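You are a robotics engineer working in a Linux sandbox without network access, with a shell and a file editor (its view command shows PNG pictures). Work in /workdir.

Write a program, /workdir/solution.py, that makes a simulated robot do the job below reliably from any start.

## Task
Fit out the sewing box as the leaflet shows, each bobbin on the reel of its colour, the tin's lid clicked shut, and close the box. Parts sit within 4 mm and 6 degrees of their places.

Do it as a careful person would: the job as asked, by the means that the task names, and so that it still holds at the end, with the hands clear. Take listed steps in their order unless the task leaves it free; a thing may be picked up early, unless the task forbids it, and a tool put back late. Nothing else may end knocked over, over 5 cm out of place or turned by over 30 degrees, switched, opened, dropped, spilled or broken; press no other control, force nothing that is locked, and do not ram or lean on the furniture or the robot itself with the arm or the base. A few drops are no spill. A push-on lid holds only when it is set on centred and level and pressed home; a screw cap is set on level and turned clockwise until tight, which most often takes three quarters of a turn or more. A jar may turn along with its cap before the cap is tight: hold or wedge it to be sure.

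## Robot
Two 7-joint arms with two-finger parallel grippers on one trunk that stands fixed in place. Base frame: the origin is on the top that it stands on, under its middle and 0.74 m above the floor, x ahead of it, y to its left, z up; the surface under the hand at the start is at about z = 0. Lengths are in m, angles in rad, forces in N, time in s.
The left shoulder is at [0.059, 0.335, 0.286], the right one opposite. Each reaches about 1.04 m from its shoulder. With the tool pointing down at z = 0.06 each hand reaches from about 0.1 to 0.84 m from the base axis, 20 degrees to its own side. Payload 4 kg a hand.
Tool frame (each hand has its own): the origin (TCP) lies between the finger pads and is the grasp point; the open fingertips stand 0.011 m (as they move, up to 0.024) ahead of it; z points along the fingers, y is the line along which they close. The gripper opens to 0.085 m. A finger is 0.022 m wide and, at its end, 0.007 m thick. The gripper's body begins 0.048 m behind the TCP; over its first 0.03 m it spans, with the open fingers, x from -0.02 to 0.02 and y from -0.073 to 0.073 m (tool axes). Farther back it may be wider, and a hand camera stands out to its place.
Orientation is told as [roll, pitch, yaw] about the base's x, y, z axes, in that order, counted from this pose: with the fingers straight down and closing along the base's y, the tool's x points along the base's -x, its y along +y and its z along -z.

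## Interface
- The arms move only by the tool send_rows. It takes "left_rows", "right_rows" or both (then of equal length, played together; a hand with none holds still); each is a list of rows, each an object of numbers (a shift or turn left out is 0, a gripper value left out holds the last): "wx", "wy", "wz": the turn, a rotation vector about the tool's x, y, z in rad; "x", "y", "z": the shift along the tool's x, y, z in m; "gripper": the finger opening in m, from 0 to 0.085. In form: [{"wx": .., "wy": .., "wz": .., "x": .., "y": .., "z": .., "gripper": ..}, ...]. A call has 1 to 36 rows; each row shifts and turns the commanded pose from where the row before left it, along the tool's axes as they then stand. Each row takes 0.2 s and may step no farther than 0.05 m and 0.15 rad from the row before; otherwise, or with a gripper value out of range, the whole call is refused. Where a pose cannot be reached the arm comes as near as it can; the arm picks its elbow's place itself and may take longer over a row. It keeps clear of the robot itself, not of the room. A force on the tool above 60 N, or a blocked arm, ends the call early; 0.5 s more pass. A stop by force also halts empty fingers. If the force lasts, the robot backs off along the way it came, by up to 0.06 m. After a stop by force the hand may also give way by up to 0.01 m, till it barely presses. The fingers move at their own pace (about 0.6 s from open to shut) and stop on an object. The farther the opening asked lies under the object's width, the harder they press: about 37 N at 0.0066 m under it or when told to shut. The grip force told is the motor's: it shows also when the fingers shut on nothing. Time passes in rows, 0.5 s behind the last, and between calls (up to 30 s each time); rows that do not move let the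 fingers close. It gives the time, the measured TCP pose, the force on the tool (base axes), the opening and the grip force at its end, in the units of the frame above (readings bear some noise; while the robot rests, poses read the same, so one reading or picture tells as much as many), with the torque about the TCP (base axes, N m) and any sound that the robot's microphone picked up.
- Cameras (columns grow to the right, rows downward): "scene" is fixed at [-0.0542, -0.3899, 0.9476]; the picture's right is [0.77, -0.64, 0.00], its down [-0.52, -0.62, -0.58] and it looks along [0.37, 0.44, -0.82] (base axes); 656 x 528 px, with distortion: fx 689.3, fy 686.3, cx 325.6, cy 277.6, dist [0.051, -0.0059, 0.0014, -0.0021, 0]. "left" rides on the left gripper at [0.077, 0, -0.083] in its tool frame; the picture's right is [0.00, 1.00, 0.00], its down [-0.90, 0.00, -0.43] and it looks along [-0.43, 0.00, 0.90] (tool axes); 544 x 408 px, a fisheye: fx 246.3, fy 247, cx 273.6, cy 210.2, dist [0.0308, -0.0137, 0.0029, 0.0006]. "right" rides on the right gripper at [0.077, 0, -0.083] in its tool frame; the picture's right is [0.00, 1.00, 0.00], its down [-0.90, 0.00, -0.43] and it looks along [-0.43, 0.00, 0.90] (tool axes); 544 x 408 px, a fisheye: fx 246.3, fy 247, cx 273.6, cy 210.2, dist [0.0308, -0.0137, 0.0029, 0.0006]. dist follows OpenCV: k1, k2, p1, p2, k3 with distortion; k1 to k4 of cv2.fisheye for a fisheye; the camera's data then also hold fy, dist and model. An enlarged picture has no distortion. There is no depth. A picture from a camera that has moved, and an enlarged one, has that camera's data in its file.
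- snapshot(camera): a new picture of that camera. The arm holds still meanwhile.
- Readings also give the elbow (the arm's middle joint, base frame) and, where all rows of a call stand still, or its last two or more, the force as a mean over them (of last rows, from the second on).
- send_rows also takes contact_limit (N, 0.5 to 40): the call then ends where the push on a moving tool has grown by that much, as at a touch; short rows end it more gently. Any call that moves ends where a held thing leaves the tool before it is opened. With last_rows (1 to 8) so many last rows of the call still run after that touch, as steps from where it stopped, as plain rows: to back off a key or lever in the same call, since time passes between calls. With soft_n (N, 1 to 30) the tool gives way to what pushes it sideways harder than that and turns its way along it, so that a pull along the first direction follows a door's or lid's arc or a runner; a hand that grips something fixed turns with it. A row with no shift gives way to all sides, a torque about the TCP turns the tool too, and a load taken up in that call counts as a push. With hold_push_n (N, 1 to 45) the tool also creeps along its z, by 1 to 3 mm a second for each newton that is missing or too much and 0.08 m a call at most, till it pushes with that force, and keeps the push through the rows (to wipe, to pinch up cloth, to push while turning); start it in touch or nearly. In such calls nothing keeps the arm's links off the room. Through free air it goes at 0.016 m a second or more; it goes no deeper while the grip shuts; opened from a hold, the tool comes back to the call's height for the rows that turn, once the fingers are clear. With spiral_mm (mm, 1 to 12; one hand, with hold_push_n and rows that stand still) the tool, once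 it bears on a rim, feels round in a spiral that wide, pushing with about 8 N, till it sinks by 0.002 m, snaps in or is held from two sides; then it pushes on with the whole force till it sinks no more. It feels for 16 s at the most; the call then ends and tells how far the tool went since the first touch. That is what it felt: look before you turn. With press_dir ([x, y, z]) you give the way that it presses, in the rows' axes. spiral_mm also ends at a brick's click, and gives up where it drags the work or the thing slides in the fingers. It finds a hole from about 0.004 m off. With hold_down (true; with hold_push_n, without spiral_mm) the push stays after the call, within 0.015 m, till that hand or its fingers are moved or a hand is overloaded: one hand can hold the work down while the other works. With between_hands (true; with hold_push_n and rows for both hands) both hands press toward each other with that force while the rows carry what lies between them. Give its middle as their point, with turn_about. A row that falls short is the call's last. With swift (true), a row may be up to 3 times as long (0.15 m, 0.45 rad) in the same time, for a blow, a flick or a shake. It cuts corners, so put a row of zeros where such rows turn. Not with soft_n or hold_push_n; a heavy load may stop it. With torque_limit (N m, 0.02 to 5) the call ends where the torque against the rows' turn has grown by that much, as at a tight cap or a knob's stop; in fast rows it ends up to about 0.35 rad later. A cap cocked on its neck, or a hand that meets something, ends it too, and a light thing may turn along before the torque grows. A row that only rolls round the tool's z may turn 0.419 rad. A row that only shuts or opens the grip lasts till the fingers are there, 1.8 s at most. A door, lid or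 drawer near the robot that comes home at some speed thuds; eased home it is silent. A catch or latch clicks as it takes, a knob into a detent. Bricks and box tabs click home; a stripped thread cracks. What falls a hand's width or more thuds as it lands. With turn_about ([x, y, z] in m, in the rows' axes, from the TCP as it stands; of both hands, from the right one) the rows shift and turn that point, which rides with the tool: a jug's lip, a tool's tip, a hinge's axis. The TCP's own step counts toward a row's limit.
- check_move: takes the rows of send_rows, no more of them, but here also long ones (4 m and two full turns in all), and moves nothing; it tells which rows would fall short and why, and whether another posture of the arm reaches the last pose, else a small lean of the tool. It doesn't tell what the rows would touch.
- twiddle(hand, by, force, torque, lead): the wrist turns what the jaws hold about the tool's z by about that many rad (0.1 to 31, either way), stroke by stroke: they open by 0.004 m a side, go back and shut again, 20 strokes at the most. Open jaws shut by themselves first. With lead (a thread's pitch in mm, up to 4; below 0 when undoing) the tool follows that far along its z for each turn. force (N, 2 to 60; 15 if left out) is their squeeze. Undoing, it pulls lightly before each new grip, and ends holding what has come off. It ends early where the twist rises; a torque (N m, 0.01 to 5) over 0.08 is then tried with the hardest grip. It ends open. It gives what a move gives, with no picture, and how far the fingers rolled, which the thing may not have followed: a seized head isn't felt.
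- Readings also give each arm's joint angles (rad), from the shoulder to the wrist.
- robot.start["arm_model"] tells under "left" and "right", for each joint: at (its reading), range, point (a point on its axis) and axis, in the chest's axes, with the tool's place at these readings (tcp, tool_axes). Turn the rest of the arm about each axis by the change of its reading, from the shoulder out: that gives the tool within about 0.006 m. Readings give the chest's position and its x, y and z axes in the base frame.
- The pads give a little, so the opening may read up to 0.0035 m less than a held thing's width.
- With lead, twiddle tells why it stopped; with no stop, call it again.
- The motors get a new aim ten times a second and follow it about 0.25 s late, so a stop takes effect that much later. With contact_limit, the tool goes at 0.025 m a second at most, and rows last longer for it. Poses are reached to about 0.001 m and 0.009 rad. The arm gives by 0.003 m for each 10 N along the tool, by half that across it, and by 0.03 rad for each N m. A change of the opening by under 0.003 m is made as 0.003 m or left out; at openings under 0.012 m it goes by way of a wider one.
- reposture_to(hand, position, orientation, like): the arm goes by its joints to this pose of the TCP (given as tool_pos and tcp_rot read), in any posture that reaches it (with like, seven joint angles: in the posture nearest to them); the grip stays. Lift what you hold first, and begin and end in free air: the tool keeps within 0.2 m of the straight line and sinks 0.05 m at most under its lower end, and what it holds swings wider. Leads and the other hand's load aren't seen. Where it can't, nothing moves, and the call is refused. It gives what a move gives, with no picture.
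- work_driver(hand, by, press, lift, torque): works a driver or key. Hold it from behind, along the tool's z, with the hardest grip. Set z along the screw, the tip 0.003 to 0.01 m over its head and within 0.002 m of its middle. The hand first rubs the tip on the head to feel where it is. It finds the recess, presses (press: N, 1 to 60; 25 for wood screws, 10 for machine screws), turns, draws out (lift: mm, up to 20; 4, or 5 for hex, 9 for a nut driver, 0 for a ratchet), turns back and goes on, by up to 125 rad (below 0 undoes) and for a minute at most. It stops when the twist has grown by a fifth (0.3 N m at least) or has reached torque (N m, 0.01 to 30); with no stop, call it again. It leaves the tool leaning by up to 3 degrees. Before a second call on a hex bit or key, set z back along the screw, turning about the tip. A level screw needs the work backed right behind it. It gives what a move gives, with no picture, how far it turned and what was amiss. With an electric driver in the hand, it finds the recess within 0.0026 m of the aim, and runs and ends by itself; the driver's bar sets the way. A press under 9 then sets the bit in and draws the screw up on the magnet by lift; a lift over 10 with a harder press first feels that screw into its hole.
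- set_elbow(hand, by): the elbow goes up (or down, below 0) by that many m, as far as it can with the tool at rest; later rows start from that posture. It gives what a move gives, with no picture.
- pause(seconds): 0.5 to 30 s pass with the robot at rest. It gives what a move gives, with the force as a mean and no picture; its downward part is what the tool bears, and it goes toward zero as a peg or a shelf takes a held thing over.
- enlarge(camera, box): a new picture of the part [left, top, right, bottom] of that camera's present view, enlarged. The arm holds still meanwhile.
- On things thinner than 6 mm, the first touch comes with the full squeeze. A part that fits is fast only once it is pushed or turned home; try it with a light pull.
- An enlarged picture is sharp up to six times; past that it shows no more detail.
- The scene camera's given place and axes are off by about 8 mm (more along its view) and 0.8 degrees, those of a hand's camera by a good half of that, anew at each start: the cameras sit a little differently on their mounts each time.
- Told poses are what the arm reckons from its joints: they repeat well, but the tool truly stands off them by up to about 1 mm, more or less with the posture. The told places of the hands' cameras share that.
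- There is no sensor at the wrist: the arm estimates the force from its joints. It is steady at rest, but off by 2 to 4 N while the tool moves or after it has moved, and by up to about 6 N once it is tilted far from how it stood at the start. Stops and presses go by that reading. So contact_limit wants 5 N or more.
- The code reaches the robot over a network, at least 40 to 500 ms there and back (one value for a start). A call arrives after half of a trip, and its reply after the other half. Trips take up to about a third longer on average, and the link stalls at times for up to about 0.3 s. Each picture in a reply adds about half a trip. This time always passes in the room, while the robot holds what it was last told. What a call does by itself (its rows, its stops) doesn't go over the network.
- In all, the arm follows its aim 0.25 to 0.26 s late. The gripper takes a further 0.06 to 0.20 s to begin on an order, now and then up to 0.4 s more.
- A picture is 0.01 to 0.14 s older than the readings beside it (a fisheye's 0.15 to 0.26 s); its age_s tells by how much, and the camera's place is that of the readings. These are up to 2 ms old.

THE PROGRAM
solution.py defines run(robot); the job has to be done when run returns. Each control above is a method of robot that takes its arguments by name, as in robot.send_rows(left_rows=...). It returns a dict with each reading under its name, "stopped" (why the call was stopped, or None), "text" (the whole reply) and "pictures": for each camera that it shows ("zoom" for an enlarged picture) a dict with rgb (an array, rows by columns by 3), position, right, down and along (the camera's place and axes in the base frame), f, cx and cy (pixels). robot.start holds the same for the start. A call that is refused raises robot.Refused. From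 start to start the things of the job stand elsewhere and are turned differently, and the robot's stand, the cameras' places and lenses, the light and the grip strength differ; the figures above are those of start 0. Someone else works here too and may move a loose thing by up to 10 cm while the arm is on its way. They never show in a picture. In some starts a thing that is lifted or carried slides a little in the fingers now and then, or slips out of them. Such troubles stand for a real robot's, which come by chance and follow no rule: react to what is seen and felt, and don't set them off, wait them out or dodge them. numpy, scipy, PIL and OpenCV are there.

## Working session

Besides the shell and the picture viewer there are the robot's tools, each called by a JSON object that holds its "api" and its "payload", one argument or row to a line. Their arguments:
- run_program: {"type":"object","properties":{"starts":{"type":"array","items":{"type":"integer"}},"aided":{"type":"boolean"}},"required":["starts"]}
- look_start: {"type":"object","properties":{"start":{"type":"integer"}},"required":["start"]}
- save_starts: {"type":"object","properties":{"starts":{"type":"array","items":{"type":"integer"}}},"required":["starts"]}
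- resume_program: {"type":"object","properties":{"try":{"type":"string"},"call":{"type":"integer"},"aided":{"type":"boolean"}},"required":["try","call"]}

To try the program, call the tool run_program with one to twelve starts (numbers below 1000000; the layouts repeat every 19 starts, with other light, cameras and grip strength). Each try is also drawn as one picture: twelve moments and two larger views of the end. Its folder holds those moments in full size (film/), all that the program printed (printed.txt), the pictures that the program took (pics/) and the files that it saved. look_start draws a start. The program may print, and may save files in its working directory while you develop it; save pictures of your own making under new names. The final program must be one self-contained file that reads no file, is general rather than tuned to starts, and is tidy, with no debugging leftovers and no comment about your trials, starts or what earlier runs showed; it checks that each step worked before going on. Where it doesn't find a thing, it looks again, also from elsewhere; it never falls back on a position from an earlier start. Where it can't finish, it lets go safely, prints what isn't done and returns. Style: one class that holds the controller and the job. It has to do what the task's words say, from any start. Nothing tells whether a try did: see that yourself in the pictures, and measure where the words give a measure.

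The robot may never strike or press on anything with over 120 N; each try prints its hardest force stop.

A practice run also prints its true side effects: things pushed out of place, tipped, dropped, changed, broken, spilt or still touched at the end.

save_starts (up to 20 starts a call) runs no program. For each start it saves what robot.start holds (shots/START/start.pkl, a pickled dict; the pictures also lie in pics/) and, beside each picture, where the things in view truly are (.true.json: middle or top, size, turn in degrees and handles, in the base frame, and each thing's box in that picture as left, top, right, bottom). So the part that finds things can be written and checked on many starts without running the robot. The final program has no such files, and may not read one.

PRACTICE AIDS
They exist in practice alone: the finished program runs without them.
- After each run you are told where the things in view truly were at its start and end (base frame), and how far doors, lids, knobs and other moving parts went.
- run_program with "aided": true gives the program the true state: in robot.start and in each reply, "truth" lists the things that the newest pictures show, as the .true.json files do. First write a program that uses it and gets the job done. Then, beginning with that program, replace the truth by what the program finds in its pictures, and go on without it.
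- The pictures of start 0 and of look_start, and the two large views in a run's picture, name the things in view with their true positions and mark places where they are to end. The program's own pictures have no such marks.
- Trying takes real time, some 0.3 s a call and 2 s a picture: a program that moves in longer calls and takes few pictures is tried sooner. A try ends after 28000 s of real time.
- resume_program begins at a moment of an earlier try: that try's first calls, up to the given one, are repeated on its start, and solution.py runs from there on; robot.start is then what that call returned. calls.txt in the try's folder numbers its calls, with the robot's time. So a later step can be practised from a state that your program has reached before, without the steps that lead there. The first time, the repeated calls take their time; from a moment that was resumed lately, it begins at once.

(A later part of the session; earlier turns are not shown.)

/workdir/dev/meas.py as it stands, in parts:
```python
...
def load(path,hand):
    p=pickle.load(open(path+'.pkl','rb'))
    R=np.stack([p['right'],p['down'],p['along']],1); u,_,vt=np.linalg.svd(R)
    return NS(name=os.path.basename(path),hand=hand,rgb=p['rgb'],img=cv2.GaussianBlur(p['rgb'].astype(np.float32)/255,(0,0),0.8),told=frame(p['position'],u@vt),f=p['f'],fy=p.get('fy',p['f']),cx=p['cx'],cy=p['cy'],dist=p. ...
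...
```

```bash
cd /workdir && cat parts/4_find.py; cat dev/off.py; cat dev/t10.py; cat solution.py
```

```text
    # Finding things

    def sample(self, view, layer, points):
        """Values of a picture's layer at points of the room; not a number outside the picture."""
        camera = inv(self.camera(view)).astype(np.float32)
        pixels, inside = self.project(view, moved(camera, points.reshape(-1, 3).astype(np.float32)))
        column, row = np.where(inside[:, None], pixels + 0.5, 0).astype(int).T
        values = layer[row, column]
        values[~inside] = np.nan
        return values.reshape(*points.shape[:-1], *layer.shape[2:])

    def add_layers(self, views):
        """Gives each view its colours against the table's and the strength and direction of its edges."""
        table = self.grid(0.02, (0.1, 0.5), (-0.3, 0.3))
        for hand in {view.hand for view in views} - set(self.white):
            seen = [self.sample(view, view.image, table) for view in views if view.hand == hand]
            self.white[hand] = np.nanmedian(np.reshape(seen, (-1, 3)), 0)
        for view in views:
            view.tint = np.log((view.image + 0.02) / (self.white[view.hand] + 0.02)) @ np.float32(
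                [[1 / 3, 1, 0], [1 / 3, -1, 1], [1 / 3, 0, -1]])
            smooth = cv2.GaussianBlur(view.tint, (0, 0), 0.8) * np.float32([1, 1.5, 1.5])
            down, across = np.gradient(smooth, axis=(0, 1))
            power = (across ** 2 + down ** 2).sum(2) + 0.025 ** 2
            view.slant = (((across + 1j * down) ** 2).sum(2) / power).astype(np.complex64)

    @staticmethod
    def grid(step, xs=(-0.1, 0.68), ys=(-0.5, 0.8)):
        x, y = np.meshgrid(np.arange(*xs, step), np.arange(*ys, step), indexing="ij")
        return np.stack([x, y, 0 * x], -1)

    @staticmethod
    def likeness(tint, colour):
        """How well these tints agree with a colour, which may show paler or deeper."""
        hue = np.array(colour[1:])
        depth = np.clip(tint[..., 1:] @ hue / (hue @ hue), 0.7, 1.4)
        error = norm(tint[..., 1:] - depth[..., None] * hue, axis=-1) / (0.025 + 0.2 * norm(hue))
        return 1 / (1 + (error ** 2 + ((tint[..., 0] - colour[0]) / 0.5) ** 2) ** 2 / 4)

    @staticmethod
    def agreed(values, share):
        """The value that this share of the views stays under, of those that have one; zero if under two have."""
        count = np.isfinite(values).sum(0)
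        rank = np.round(share * np.maximum(count - 1, 0)).astype(int)
        return np.where(count > 1, np.take_along_axis(np.sort(values, 0), rank[None], 0)[0], 0)

    def flat_candidates(self, thing, views, taken):
        """The best pose of a flat thing's coloured face, away from the things that are taken."""
        colour, half_x, half_y, z = thing.plan
        step = 1.5 if half_x < 10 else 3.0
        cells = self.grid(step * MM) + [0, 0, z * MM]
        tints = [cv2.GaussianBlur(view.tint, (0, 0), 0.7 if half_x < 10 else 5) for view in views]
        seen = self.agreed(np.array([self.sample(view, self.likeness(tint, colour), cells)
                                     for view, tint in zip(views, tints)]), 0.25)
        for other in taken:
            near = norm(cells[..., :2] - other.pose[:2, 3], axis=2) < 0.17
            seen[near] *= distance(other.shape.solids, moved(inv(other.pose), cells[near])) > 6 * MM
        reach = int((np.hypot(half_x, half_y) + 10) / step)
        x, y = np.mgrid[-reach:reach + 1, -reach:reach + 1] * step
        best = (-1, None)
        for yaw in np.arange(0, np.pi, 2 * step / half_y):
            out = np.maximum(abs(x * np.cos(yaw) + y * np.sin(yaw)) - half_x,
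                             abs(y * np.cos(yaw) - x * np.sin(yaw)) - half_y)
            face, rim = out < 0, (out > 3) & (out < 9)
            score = cv2.filter2D(seen.astype(np.float32), -1, face / face.sum() - rim / rim.sum(),
                                 borderType=cv2.BORDER_CONSTANT)
            cell = np.unravel_index(score.argmax(), score.shape)
            best = max(best, (score[cell], frame(*cells[cell][:2], yaw=yaw)), key=lambda found: found[0])
        return best

    def round_scores(self, thing, views, cells):
        """How well a round thing, standing at each cell, agrees with the pictures."""
        form, (top, top_radius, top_z), (side, side_radius, side_z) = thing.shape, thing.top, thing.side
        eye = np.array([0.15, 0, 0.4])
        edges = outline(form, eye)
        edges = edges[~hidden(form.solids, edges[:, :3], eye)]
        edges = edges[::len(edges) // 50 + 1]
        patches = np.vstack([circle(top_radius, top_z)[::4, :3], [[side_radius * MM, 0, side_z * MM]]])
        points = np.vstack([edges[:, :3], patches])
        found, tops, sides = [], [], []
        for view in views:
            camera = self.camera(view)
            seen = self.project(view, moved(inv(camera), cells + [0, 0, top_z * MM]))[1]
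            sight = camera[:3, 3] - cells[seen]
            facing = np.exp(1j * np.arctan2(sight[:, 1], sight[:, 0]))[:, None]
            flat = facing * (points[:, 0] + 1j * points[:, 1])
            spots = cells[seen, None] + np.stack([flat.real, flat.imag, points[:, 2] + 0 * flat.real], -1)
            flat = facing * (edges[:, 3] + 1j * edges[:, 4])
            ahead = spots[:, :len(edges)] + 1e-4 * np.stack([flat.real, flat.imag, edges[:, 5] + 0 * flat.real], -1)
            along = (self.project(view, moved(inv(camera), ahead))[0]
                     - self.project(view, moved(inv(camera), spots[:, :len(edges)]))[0]) @ [1, -1j]
            support, tint = np.full(len(cells), np.nan), np.full((len(cells), len(patches), 3), np.nan)
            support[seen] = -(self.sample(view, view.slant, spots[:, :len(edges)])
                              * along ** 2 / (abs(along) ** 2 + 1e-12)).real.mean(1)
            tint[seen] = self.sample(view, view.tint, spots[:, len(edges):])
            tint[np.flatnonzero(seen)[norm(sight[:, :2], axis=1) < 0.4 * sight[:, 2]], -1] = np.nan
            found.append(support)
            tops.append(self.likeness(tint[:, :-1], top).mean(1))
            sides.append(self.likeness(tint[:, -1], side))
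        colours = self.agreed(np.array(tops), 0.5) * (0.2 + 0.8 * self.agreed(np.array(sides), 0.7))
        return self.agreed(np.array(found), 0.5) * np.sqrt(colours)

    def find_flat(self, thing, views, taken):
        score, thing.pose = self.flat_candidates(thing, views, taken)
        if score < 0.25:
            thing.pose = None
            return
        start = thing.pose @ frame(z=thing.rest)
        views = [view for view in views if len(self.visible_edges(view, thing.shape, start)) > 60]
        fits = []
        for turn in (0,) if thing.symmetric else (0, np.pi):
            thing.pose = start @ frame(yaw=turn)
            fits.append((self.fit(thing, views, (0.003, 0.003, 0.0002, 1e-4, 1e-4, 0.03), 0.006), thing.pose))
        support, pose = max(fits, key=lambda fit: fit[0])
        thing.pose = pose if support > 0.4 else None
        self.dbg('flat', thing.name, round(score, 2), [round(f[0], 3) for f in fits], np.round(pose[:2, 3], 4), round(np.degrees(heading(pose)) - 90, 1))  #dbg

    def find_round(self, things, views):
        """Gives each round thing the place on the table where it shows best, the plainest first."""
        cells = self.grid(2.5 * MM, (-0.04, 0.68)).reshape(-1, 3)
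        busy = [self.sample(view, cv2.GaussianBlur(abs(view.slant) ** 2, (0, 0), 6), cells + [0, 0, 0.01])
                for view in views]
        cells = cells[self.agreed(np.array(busy), 0.25) > 0.06]
        cells = cells[cKDTree(np.vstack([self.sheets, TRUNK.surface[TRUNK.surface[:, 2] < 0.05]])[:, :2])
                      .query(cells[:, :2], distance_upper_bound=0.02)[0] > 0.012]
        for other in self.known():
            cells = cells[distance(other.shape.solids, moved(inv(other.pose), cells + [0, 0, 0.004])) > 8 * MM]
        scores = np.zeros((len(things), len(cells)))
        for index, thing in enumerate(things):
            colour, radius, z = thing.top
            tints = np.array([self.sample(view, view.tint, cells + [radius * MM, 0, z * MM]) for view in views])
            likely = self.agreed(self.likeness(tints, colour), 0.6) > 0.3
            scores[index, likely] = self.round_scores(thing, views, cells[likely])
            for name, spot in self.mistaken:
                scores[index] *= name != thing.name or norm(cells - spot, axis=1) > 0.012
        while scores.size and scores.max() > 0.12:
            index, cell = np.unravel_index(scores.argmax(), scores.shape)
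            thing, score = things[index], scores[index, cell]
            thing.pose = frame(*cells[cell])
            self.fit(thing, views, (0.002, 0.002), 0.002)
            scores[:, norm(cells - cells[cell], axis=1) < thing.width / 2 + 0.012] = 0
            self.dbg('round', thing.name, round(score, 2), round(scores[index].max(), 2), np.round(thing.pose[:2, 3], 4))  #dbg
            scores[index] = 0

    def textured_points(self, views):
        """Points of the room that two pictures agree on."""
        finder, features, points = cv2.SIFT_create(contrastThreshold=0.03), [], [np.zeros((0, 3))]
        for view in views:
            grey = view.image.mean(2)
            spots, codes = finder.detectAndCompute(np.clip(grey * 140 / np.median(grey), 0, 255).astype(np.uint8), None)
            if len(spots) > 2:
                camera = self.camera(view)
                rays = np.c_[(cv2.KeyPoint_convert(spots) - view.centre) / view.f, np.ones(len(spots))]
                rays = rays @ camera[:3, :3].T / norm(rays, axis=1, keepdims=True)
                features.append((camera[:3, 3], rays, codes / norm(codes, axis=1, keepdims=True)))
        for (eye, rays, codes), (other_eye, other_rays, other_codes) in combinations(features, 2):
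            base, unlike = other_eye - eye, 1 - codes @ other_codes.T
            if 0.02 < norm(base) < 0.45:
                best = np.partition(unlike, 1, axis=1)
                sure = best[:, 0] < 0.6 * best[:, 1]
                first, second = rays[sure], other_rays[unlike.argmin(1)[sure]]
                across = np.cross(first, second)
                sine = norm(across, axis=1) + 1e-9
                depth = (np.cross(base, second) * across).sum(1) / sine ** 2
                meet = (abs(across @ base) < 1.5 * MM * sine) & (depth > 0.1) & (sine > 0.14)
                points.append(eye + first[meet] * depth[meet, None])
        return np.vstack(points)

    def find_sheets(self, views):
        """Points that cover the leaning leaflets and the stands behind them."""
        points, found = self.textured_points(views), [np.zeros((0, 3))]
        points = points[(points[:, 2] > 0.02) & (points[:, 2] < 0.32)]
        for _ in range(3):
            best = (0, 0, 0, 0)
            for yaw, lean in product(np.arange(-1, 1, 0.02), np.arange(0.2, 0.8, 0.02)):
                depths = moved(inv(frame(pitch=lean, yaw=yaw)), points[points[:, 2] > 0.072])[:, 0]
                counts, bins = np.histogram(depths, 250, (-0.25, 1))
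                best = max(best, (counts.max(), bins[counts.argmax()] + 0.0025, lean, yaw))
            count, depth, lean, yaw = best
            if count < 15:
                break
            plane = frame(pitch=lean, yaw=yaw) @ frame(depth)
            local = moved(inv(plane), points)
            along = np.sort(local[abs(local[:, 0]) < 0.005, 1])
            along = max(np.split(along, np.flatnonzero(np.diff(along) > 0.05) + 1), key=len)
            face = moved(plane, self.grid(0.01, (-0.5, 1), (along[0] - 0.02, along[-1] + 0.03))[..., [2, 1, 0]])
            face = face[(face[:, 0, 2] > 0) & (face[:, 0, 2] < 0.29)]
            found += [face.reshape(-1, 3), face.reshape(-1, 3) * [1, 1, 0],
                      *(face[:, side] * [1, 1, share] for side in (0, -1) for share in np.arange(0.1, 1, 0.1))]
            points = points[(abs(local[:, 0]) > 0.03) | (abs(local[:, 1] - np.median(along)) > 0.35)]
            self.dbg('sheet', count, round(lean, 2), round(yaw, 2), np.round(face[0, [0, -1]], 3).tolist())  #dbg
        return np.vstack(found)

    def find_clutter(self, views):
        """Points of low things that are no part of the job: there no picture shows the bare table."""
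        bare = [(self.likeness(view.tint, (-0.1, 0.005, 0.01)) > 0.05).astype(np.float32) for view in views]
        cells, found = self.grid(4 * MM, (-0.04, 0.68)).reshape(-1, 3), []
        for z in np.arange(0.006, 0.05, 0.008):
            seen = np.array([self.sample(view, 1 - layer, cells + [0, 0, z]) for view, layer in zip(views, bare)])
            cells = cells[(self.agreed(seen, 0.15) > 0.5) & (np.isfinite(seen).sum(0) > 3)]
            found.append(cells + [0, 0, z])
        points = np.vstack(found)
        for thing in self.known():
            points = points[distance(thing.shape.solids, moved(inv(thing.pose), points)) > 0.014]
        return points

    def study(self, views):
        """Finds the box, the parts that aren't in it yet and whatever else stands around."""
        self.add_layers(views)
        loose = [thing for thing in self.parts if not thing.done]
        for thing in loose:
            thing.pose = None
        if not self.gauge:
            self.box.pose = self.flat_candidates(self.box, views, [])[1]
            self.add_gauge(views)
        self.find_box(views)
        for thing in loose:
            if thing.plan:
                self.find_flat(thing, views, self.known())
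        self.sheets = self.find_sheets(views)
        self.find_round([thing for thing in loose if thing.top], views)
        self.clutter = self.find_clutter(views)

    def find_box(self, views):
        self.find_flat(self.box, views, [])
        if self.box.pose is None:
            raise RuntimeError("the box is not to be seen")

    def add_gauge(self, views):
        """Adds pictures of the box, all taken while it stood in one place, to the cameras' calibration."""
        views = [view for view in views if len(self.visible_edges(view, BOX, self.box.pose)) > 150]
        self.gauge += [Record(**vars(view), box=self.box.pose, set=len(self.gauge)) for view in views]
        for hand in {view.hand for view in views}:
            self.calibrate(hand)

"""offline harness: builds the class from parts and loads saved survey pictures"""
import pickle,glob,json,os,sys,time
import numpy as np, cv2
W='/workdir/'
def source():
    s=''
    for f in sorted(glob.glob(W+'parts/*.py')):
        t=open(f).read()
        if os.path.basename(f).startswith('3_') and 'class SewingBox' not in s: s+='class SewingBox:\n'
        s+=t
    return s
exec(compile(source(),'core','exec'))
MOUNT=frame(0.077,0,-0.083); c,s_=0.9022,0.4314; MOUNT[:3,:3]=Rotation.from_matrix(np.array([[0,1,0],[-c,0,-s_],[-s_,0,c]]).T).as_matrix()
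def blank():
    b=SewingBox.__new__(SewingBox); b.mount={h:MOUNT for h in SIDE}; b.correction={h:np.eye(4) for h in SIDE}; b.opening=lambda h:0.085; b.box,b.parts=leaflet(); b.white,b.gauge,b.mistaken={},[],[]; b.sheets=b.clutter=np.zeros((0,3)); b.held=None; b.dbg=lambda k,*a:(k!='fit') and print(k,*a); return b
def loadv(b,path,hand=None):
    p=pickle.load(open(path,'rb')); n=os.path.basename(path)[:-4]; v=b.make_view(hand or ('left' if n[0]=='l' else 'right'),p); v.name=n; v.rgb=p['rgb']; return v
def survey(b,run): return [loadv(b,f) for f in sorted(glob.glob(W+f'runs/{run}/[lr][0-9][ab].pkl'))]
def truth(n):
    out={}
    for f in glob.glob(W+f'shots/{n%19}/pics/*.true.json'):
        t=json.load(open(f)); 
        for o in (t if isinstance(t,list) else t.get('things',t)): out[(o['name'],tuple(o['centre']))]=o
    return list(out.values())
def overlay(b,v,items,crop=None,size=400):
    im=v.rgb if hasattr(v,'rgb') else (v.image*255).astype(np.uint8); pts=[]
    for form,pose,others in items:
        e=b.visible_edges(v,form,pose,others); pts.append(b.project(v,moved(inv(b.camera(v))@pose,e[:,:3]))[0])
    pts=np.vstack(pts)
    if crop and len(pts): lo,hi=pts.min(0)-crop,pts.max(0)+crop
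    else: lo,hi=np.zeros(2),np.array(im.shape[1::-1],float)
    s=size/max(hi-lo); o=cv2.warpAffine(im,np.array([[s,0,-lo[0]*s],[0,s,-lo[1]*s]]),(size,size),flags=cv2.INTER_CUBIC)
    o=np.clip(o*(200/max(np.percentile(o,95),60)),0,255).astype(np.uint8)
    for u in (pts-lo)*s: cv2.circle(o,(int(u[0]*16),int(u[1]*16)),12,(0,255,255),-1,cv2.LINE_AA,4)
    return np.ascontiguousarray(o[::-1,::-1])
def label(im,t): cv2.putText(im,t,(3,13),cv2.FONT_HERSHEY_SIMPLEX,0.42,(255,255,0),1,cv2.LINE_AA); return im
def sheet(ims,cols=4,out='/tmp/a.png'):
    h=max(i.shape[0] for i in ims);w=max(i.shape[1] for i in ims);S=np.zeros((h*((len(ims)+cols-1)//cols),w*cols,3),np.uint8)
    for k,i in enumerate(ims): S[k//cols*h:k//cols*h+i.shape[0],k%cols*w:k%cols*w+i.shape[1]]=i
    cv2.imwrite(out,S[...,::-1])
from gt import *
ims=[]
for n in map(int,sys.argv[1:]):
    b=blank();V=survey(b,f'007_start{n}');t0=time.time();b.study(V);print('time',time.time()-t0)
    for t in b.known():
        if t.plan:
            P=moved(t.pose,np.array([[x*t.plan[1],y*t.plan[2],t.plan[3]-t.rest/MM] for x in (-.5,0,.5) for y in np.linspace(-.8,.8,9)])*MM)
            print(t.name,np.round(np.nanmedian(np.array([b.sample(v,cv2.GaussianBlur(v.tint,(0,0),.7 if t.plan[1]<10 else 5),P) for v in V]).reshape(-1,3),0),2),end='; ')
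    im=np.zeros((400,700,3),np.uint8)
    for P,c in [(b.sheets,(90,90,255)),(TRUNK.surface,(90,90,90))]+[(moved(t.pose,t.shape.surface),(0,200,0)) for t in b.known()]+[(b.clutter,None)]:
        for p in P: cv2.circle(im,(int((0.85-p[1])/.002),int((0.72-p[0])/.002)),1,c or (255,int(p[2]*5000),0),-1)
    ims.append(im)
sheet(ims,2)
import numpy as np, cv2, pickle
from scipy.spatial.transform import Rotation as Rot
from PIL import Image
R0=np.diag([-1.,1.,-1.])
def rmat(rpy): return Rot.from_euler('xyz',rpy).as_matrix()@R0
class B:
    def __init__(s,robot):
        s.r=robot; s.last=robot.start; s.log=[]; s.cmd={}
    def pose(s,h):
        return np.array(s.last[h+'_tool_pos']), rmat(s.last[h+'_tcp_rot'])
    def rows(s,h,p,R,step=0.04,astep=0.12,grip=None,n=None):
        p0,Ra=s.cmd.get(h) or s.pose(h)
        w=Rot.from_matrix(Ra.T@R).as_rotvec()
        n=n or int(max(1,np.ceil(np.linalg.norm(p-p0)/step),np.ceil(np.linalg.norm(w)/astep)))
        out=[];Rc=Ra
        for i in range(n):
            d=Rc.T@((p-p0)/n)
            row=dict(x=float(d[0]),y=float(d[1]),z=float(d[2]),wx=float(w[0]/n),wy=float(w[1]/n),wz=float(w[2]/n))
            if grip is not None: row['gripper']=grip
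            out.append(row); Rc=Rc@Rot.from_rotvec(w/n).as_matrix()
        return out
    def go(s,h,p,rpy=(0,0,0),grip=None,step=0.04,**k):
        rows=s.rows(h,np.array(p,float),rmat(rpy),grip=grip,step=step)
        s.last=s.r.send_rows(**{h+'_rows':rows+[{'x':0.0}]},**k)
        bad=s.last['stopped'] or 'out of reach' in s.last['text']
        s.cmd[h]=None if bad else (np.array(p,float),rmat(rpy))
        if bad: print(short(s.last),file=open('log.txt','a'))
        s.log.append(('go',h,np.round(p,4),np.round(rpy,3),'->',s.last[h+'_tool_pos'],s.last[h+'_tcp_rot'],s.last[h+'_ft_force'],s.last['stopped'],s.last['time'],list(s.last.get('pictures',{})))); print(*s.log[-1],file=open('log.txt','a'))
        return s.last
    def save(s,name,pic):
        Image.fromarray(pic['rgb']).save(name+'.png')
        pickle.dump(pic,open(name+'.pkl','wb'))
    def snap(s,cam,name):
        r=s.r.snapshot(camera=cam); p=r['pictures'][cam]; p['tool']=s.pose(cam) if cam!='scene' else None; s.save(name,p); return p
    def zoom(s,cam,box,name):
        r=s.r.enlarge(camera=cam,box=[int(b) for b in box]); p=r['pictures']['zoom']; s.save(name,p)
        p['tool']=s.pose(cam) if cam!='scene' else None; s.save(name,p)
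        return p
def project(pic,P):
    P=np.atleast_2d(np.array(P,float))-pic['position']
    x,y,z=P@pic['right'],P@pic['down'],P@pic['along']
    fy=pic.get('fy',pic['f'])
    if pic.get('model')=='fisheye':
        r=np.hypot(x,y)+1e-12; th=np.arctan2(r,z); k=pic['dist']
        d=th*(1+k[0]*th**2+k[1]*th**4+k[2]*th**6+k[3]*th**8)
        a,b=x/r*d,y/r*d
    else:
        a,b=x/z,y/z
        if pic.get('model')=='radial':
            k1,k2,p1,p2,k3=pic['dist']; r2=a*a+b*b; g=1+k1*r2+k2*r2*r2+k3*r2**3
            a,b=a*g+2*p1*a*b+p2*(r2+2*a*a),b*g+p1*(r2+2*b*b)+2*p2*a*b
    return np.stack([pic['f']*a+pic['cx'],fy*b+pic['cy']],1)
def zoomat(b,cam,pic,P,half,name):
    u,v=project(pic,P)[0]
    H,W=pic['rgb'].shape[:2]
    u=min(max(u,half),W-half); v=min(max(v,half),H-half)
    return b.zoom(cam,[u-half,v-half,u+half,v+half],name)

def view(b,h,target,dist,yaw,elev,name,half=None,off=0.3):
    """camera at dist from target; elev: angle of the sight line from the vertical"""
    pitch=0.444-off-elev
    R=rmat((0,pitch,yaw))
    d=np.array([np.sin(elev)*np.cos(yaw),np.sin(elev)*np.sin(yaw),-np.cos(elev)])
    cam=np.array(target)-dist*d
    b.go(h,cam-R@np.array([0.077,0,-0.083]),(0,pitch,yaw))
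    p=b.snap(h,name)
    if half: zoomat(b,h,p,target,half,name+'z')
    return p

def short(r): return ' | '.join(l for l in r['text'].split('\n') if not l.startswith(('left_','right_','chest','time')))
def run(robot):
    b=B(robot); Z=0.35
    def up(h):
        p,R=b.pose(h); b.go(h,[p[0],p[1],Z],b.last[h+'_tcp_rot'])
    def station(h,k,x,y,yaw):
        b.go(h,[x,y,Z],(0,0,yaw))
        b.snap(h,f'{h[0]}{k}'); b.zoom(h,[22,8,282,268],f'{h[0]}{k}a'); b.zoom(h,[262,8,522,268],f'{h[0]}{k}b')
    up('left'); up('right')
    b.go('left',[0.35,0.55,Z],(0,0,0.6))
    for k,s in enumerate([(0.48,-0.20,0),(0.48,0.10,0),(0.40,0.15,-1.57),(0.27,0.08,-3.0),(0.25,-0.22,-3.3),(0.48,-0.1,-1.7),(0.25,-0.08,0)]): station('right',k,*s)
    b.go('right',[0.30,-0.55,Z],(0,0,-0.6))
    for k,s in enumerate([(0.45,0.50,0.6),(0.33,0.60,2.4),(0.28,0.25,3.3),(0.42,0.35,1.57),(0.45,0.25,0),(0.25,0.10,0)]): station('left',k,*s)
    b.go('left',[0.4,0.1,Z],(0,0,1.5)); b.go('left',[0.35,0.0,0.2],(0,-0.6,3.14)); b.snap('left','mast')
```

View /workdir/start0/pics/000_scene.png

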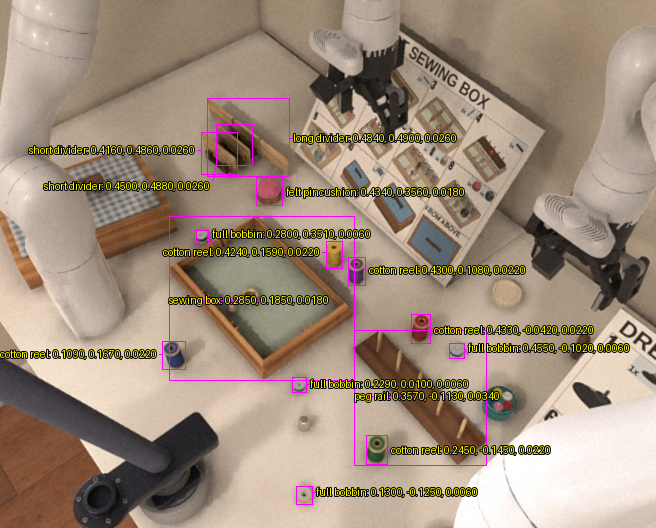

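```bash
cd /workdir && python3 - <<'E'
import pickle,json,glob
s=pickle.load(open('shots/0/start.pkl','rb'))
for k,v in s.items():
    if k not in('pictures','text'): print(k,v)
print(s['text'][:1500])
print(glob.glob('shots/0/pics/*'))
print(open(glob.glob('shots/0/pics/*scene*.true.json')[0]).read()[:1500])
E
ls runs/00[2-6]*/ | head -80; cat dev/gt.py
```

```text
stopped None
time 0.0
left_tool_pos [0.51, 0.1888, 0.2521]
left_tcp_rot [0.0, -0.002, 0.0]
left_ft_force [0.0, 0.0, 0.0]
left_wrist_torque [0.0, 0.0, 0.0]
left_gripper_width 0.0851
left_grip_force 0.0
left_joint angles [-0.159, 0.539, -0.749, 1.468, 0.374, 1.279, 2.515]
left_elbow [0.2681, 0.3709, 0.6491]
right_tool_pos [0.5067, -0.1943, 0.2524]
right_tcp_rot [0.0, 0.0, 0.002]
right_ft_force [0.0, 0.0, 0.0]
right_wrist_torque [0.0, 0.0, 0.0]
right_gripper_width 0.0851
right_grip_force 0.1
right_joint angles [-0.236, 0.565, -0.871, 1.48, 0.44, 1.3, 2.468]
right_elbow [0.2739, -0.389, 0.6439]
chest position [-0.0001, -0.0001, 0.2858]
chest axes [[1.0, 0.0, 0.0], [0.0, 1.0, 0.0], [0.0, 0.0, 1.0]]
arm_model {'left': {'at': [-0.15952, 0.53913, -0.74927, 1.46782, 0.37367, 1.2795, 2.51572], 'range': [[-3.05433, 3.05433], [-2.19911, 2.19911], [-3.05433, 3.05433], [0.03491, 2.53073], [-3.05433, 3.05433], [-2.04204, 2.04204], [-3.05433, 3.05433]], 'point': [[0.06, 0.33, -0.1283], [0.0591, 0.3353, 0.0], [0.1648, 0.3588, 0.1806], [0.2685, 0.3707, 0.3633], [0.4275, 0.2486, 0.306], [0.5096, 0.189, 0.2757], [0.5097, 0.1887, 0.1083]], 'axis': [[0.0, 0.0, -1.0], [-0.1589, 0.9873, 0.0], [0.5069, 0.0816, 0.8581], [0.4607, 0.8158, -0.3497], [0.7768, -0.5612, -0.2858], [0.5856, 0.8106, 0.0002], [0.0013, -0.0006, -1.0]], 'slides': [False, False, False, False, False, False, False], 'tcp': [0.5099, 0.1886, -0.0338], 'tool_axes': [[-1.0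, -0.0002, -0.0013], [-0.0002, 1.0, -0.0006], [0.0013, -0.0006, -1.0]]}, 'right': {'at': [-0.23544, 0.56636, -0.87022, 1.47934, 0.43895, 1.3001, 2.46755], 'range': [[-3.05433, 3.05433], [-2.19911, 2.19911], [-3.05433, 3.05433], [0.03491, 2.53073], [-3.05433, 3.05433], [-2.04204, 2.04204], [-3.05433, 3.05433]], 'point': [[0.06, -0.33, -0.1283], [0.0587, -0.3352, 0.0], [0.167, -0.3678, 0.1776], [0.2737, -0.3891, 0.3577], [0.4274, -0.2586, 0.3046], [0.507, -0.1947, 0.2763], [0.5068, -0.1945, 0.1088]], 'axis': [[0.0, 0.0, 1.0], [0.2333, 0.9724, 0.0], [-0.5217, 0.1252, -0.8439], [-0.4769, 0.7774, 0.4101], [-0.752, -0.6024, 0.2674], [-0.6251, 0.7806, 0.0006], [0.0004, -0.0004, 1.0]], 'slides': [False, False, False, False, False, False, False], 'tcp': [0.5067, -0.1944, -0.0332], 'tool_axes': [[-1.0, -0.0012, 0.0004], [-0.0012, 1.0, 0.0004], [-0.0004, 0.0004, -1.0]]}}
time: 0.0
left_tool_pos: [0.51, 0.1888, 0.2521]
left_tcp_rot: [0.0, -0.002, 0.0]
left_ft_force: [0.0, 0.0, 0.0]
left_wrist_torque: [0.0, 0.0, 0.0]
left_gripper_width: 0.0851
left_grip_force: 0.0
left_joint angles: [-0.159, 0.539, -0.749, 1.468, 0.374, 1.279, 2.515]
left_elbow: [0.2681, 0.3709, 0.6491]
right_tool_pos: [0.5067, -0.1943, 0.2524]
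right_tcp_rot: [0.0, 0.0, 0.002]
right_ft_force: [0.0, 0.0, 0.0]
right_wrist_torque: [0.0, 0.0, 0.0]
right_gripper_width: 0.0851
right_grip_force: 0.1
right_joint angles: [-0.236, 0.565, -0.871, 1.48, 0.44, 1.3, 2.468]
right_elbow: [0.2739, -0.389, 0.6439]
chest position: [-0.0001, -0.0001, 0.2858]
chest axes: [[1.0, 0.0, 0.0], [0.0, 1.0, 0.0], [0.0, 0.0, 1.0]]
['shots/0/pics/000_scene.png', 'shots/0/pics/000_left.json', 'shots/0/pics/000_left.png', 'shots/0/pics/000_scene.json', 'shots/0/pics/000_scene.true.json', 'shots/0/pics/000_right.true.json', 'shots/0/pics/000_right.png', 'shots/0/pics/000_left.true.json', 'shots/0/pics/000_right.json']
{"time_s": 0.0, "things": [{"name": "sewing box", "centre": [0.285, 0.185, 0.018], "size": [0.262, 0.182, 0.036], "yaw": -90.0, "tilt": 0, "foot_top_z": [0.0, 0.036], "box": [169, 216, 354, 380]}, {"name": "long divider", "centre": [0.484, 0.49, 0.026], "size": [0.239, 0.005, 0.04], "yaw": -87.0, "tilt": 0, "foot_top_z": [0.006, 0.046], "box": [207, 98, 289, 176]}, {"name": "short divider", "centre": [0.45, 0.488, 0.026], "size": [0.098, 0.005, 0.04], "yaw": -87.0, "tilt": 0, "foot_top_z": [0.006, 0.046], "box": [216, 124, 252, 165]}, {"name": "short divider", "centre": [0.416, 0.486, 0.026], "size": [0.098, 0.005, 0.04], "yaw": -87.0, "tilt": 0, "foot_top_z": [0.006, 0.046], "box": [201, 132, 237, 174]}, {"name": "peg rail", "centre": [0.357, -0.113, 0.034], "size": [0.237, 0.056, 0.068], "yaw": -92.0, "tilt": 0, "foot_top_z": [0.0, 0.068], "box": [354, 330, 486, 465]}, {"name": "cotton reel", "centre": [0.433, -0.042, 0.022], "size": [0.026, 0.026, 0.044], "yaw": 144.0, "tilt": 0, "foot_top_z": [0.0, 0.044], "box": [411, 314, 430, 343]}, {"name": "full bobbin", "centre": [0.287, -0.342, 0.006], "size": [0.02, 0.02, 0.012], "yaw":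 -38.0, "tilt": 0, "foot_top_z": [0.0, 0.012]}, {"name": "cotton reel", "centre": [0.424, 0.159, 0.022], "size": [0.026, 0.026, 0.044], "yaw": -18.0, "tilt": 0, "foot_top_z": [0.0, 0.044], "box": [326, 241, 342, 268]}, {"name": "full bobbin", "centre": [0.13, -0.125, 0.006], "size": [0.02, 0.02, 0.012], "yaw": -11.0, "tilt": 0, "foot_top_z": [0.0, 0
runs/002_start0/:
calls.txt
film
film.png
l0.pkl
l0.png
pics
printed.txt
s0.pkl
s0.png
solution.py
z0.pkl
z0.png
z1.pkl
z1.png
z2.pkl
z2.png
z3.pkl
z3.png
z4.pkl
z4.png

runs/003_start0/:
calls.txt
film
film.png
l0.pkl
l0.png
l1.pkl
l1.png
p00.pkl
p00.png
p01.pkl
p01.png
p02.pkl
p02.png
p03.pkl
p03.png
p10.pkl
p10.png
p11.pkl
p11.png
p12.pkl
p12.png
p13.pkl
p13.png
p20.pkl
p20.png
p21.pkl
p21.png
p22.pkl
p22.png
p23.pkl
p23.png
pics
printed.txt
solution.py

runs/004_start0/:
box0.pkl
box0.png
box0_0.pkl
box0_0.png
box0_1.pkl
box0_1.png
box0_2.pkl
box0_2.png
box0_3.pkl
box0_3.png
box0_4.pkl
box0_4.png
box0z.pkl
box0z.png
box1.pkl
box1.png
box1_0.pkl
box1_0.png
box1_1.pkl
box1_1.png
box1z.pkl
from off import *
EX={4:dict(needle=(0.469,0.208),tinlid=(0.488,-0.192),thimble=(0.243,0.016),tin=(0.091,-0.012)),10:dict(needle=(0.486,0.053),tinlid=(0.418,0.026),thimble=(0.395,0.236),tin=(0.406,-0.096)),
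11:dict(needle=(0.072,-0.118),tinlid=(0.589,-0.137),thimble=(0.446,-0.032),tin=(0.430,-0.185)),12:dict(needle=(0.472,0.207),tinlid=(0.459,-0.123),thimble=(0.147,0.162),tin=(0.555,-0.160))}
RE={4:[(.214,-.135),(.27,-.14),(.223,-.2),(.08,-.136),(.278,-.235)],10:[(.457,.168),(.022,-.199),(.516,-.126),(.142,.007),(.511,-.076)],11:[(.068,-.068),(.431,.185),(.228,-.056),(.235,-.134),(.452,.071)],12:[(.44,-.205),(.46,.005),(.193,-.168),(.276,-.026),(.084,.092)]}
BO={4:[(.141,.055),(.48,.072),(.175,-.222),(.132,-.253),(.1,.18)],10:[(.24,-.132),(.479,-.03),(.083,-.05),(.225,-.029),(.126,-.159)],11:[(.269,-.215),(.222,-.2),(.429,-.105),(.444,-.26),(.444,.123)],12:[(.096,.262),(.309,-.321),(.196,-.007),(.231,-.214),(.421,.156)]}
CU={4:(.438,.141),10:(.464,.27),11:(.475,.254),12:(.428,.078)}
COL='red yellow green blue purple'.split()
def gt(n):
    d=dict(EX[n]);d['cushion']=CU[n]
    for c,r,o in zip(COL,RE[n],BO[n]): d[c+' reel']=r;d[c+' bobbin']=o
    return d
FORM=dict(needle=NEEDLE_CASE,tinlid=TIN_LID,thimble=THIMBLE,tin=TIN,cushion=CUSHION,reel=REEL,bobbin=BOBBIN)
def setup(n):
    b=blank(); V=survey(b,f'007_start{n}'); b.correction=pickle.load(open(f'cal{n}.pkl','rb')); b.white=pickle.load(open(f'white{n}.pkl','rb')); return b,V
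```

```bash
cd /workdir && cat dev/mont.py && python3 dev/mont.py cols=4 runs/003_start0/p0[0-3].png runs/003_start0/p1[0-3].png runs/003_start0/p2[0-3].png && python3 -c "
from PIL import Image; print(Image.open('/tmp/a.png').size)"
```

```text
import sys
from PIL import Image, ImageDraw
def mont(files,out='/tmp/a.png',cols=3,rot=True,size=544):
    rows=(len(files)+cols-1)//cols
    W=Image.new('RGB',(size*cols,size*rows))
    for k,f in enumerate(files):
        im=Image.open(f).convert('RGB')
        if rot: im=im.rotate(180)
        if max(im.size)!=size: im=im.resize((size,im.size[1]*size//im.size[0]))
        ImageDraw.Draw(im).text((3,3),f.split('/')[-1],fill=(255,255,0))
        W.paste(im,((k%cols)*size,(k//cols)*size))
    W.save(out)
if __name__=='__main__':
    a=sys.argv[1:]; kw={}
    while '=' in a[0]:
        k,v=a.pop(0).split('='); kw[k]=v if k=='out' else int(v)
    mont(a,**kw)
(2176, 1632)
```

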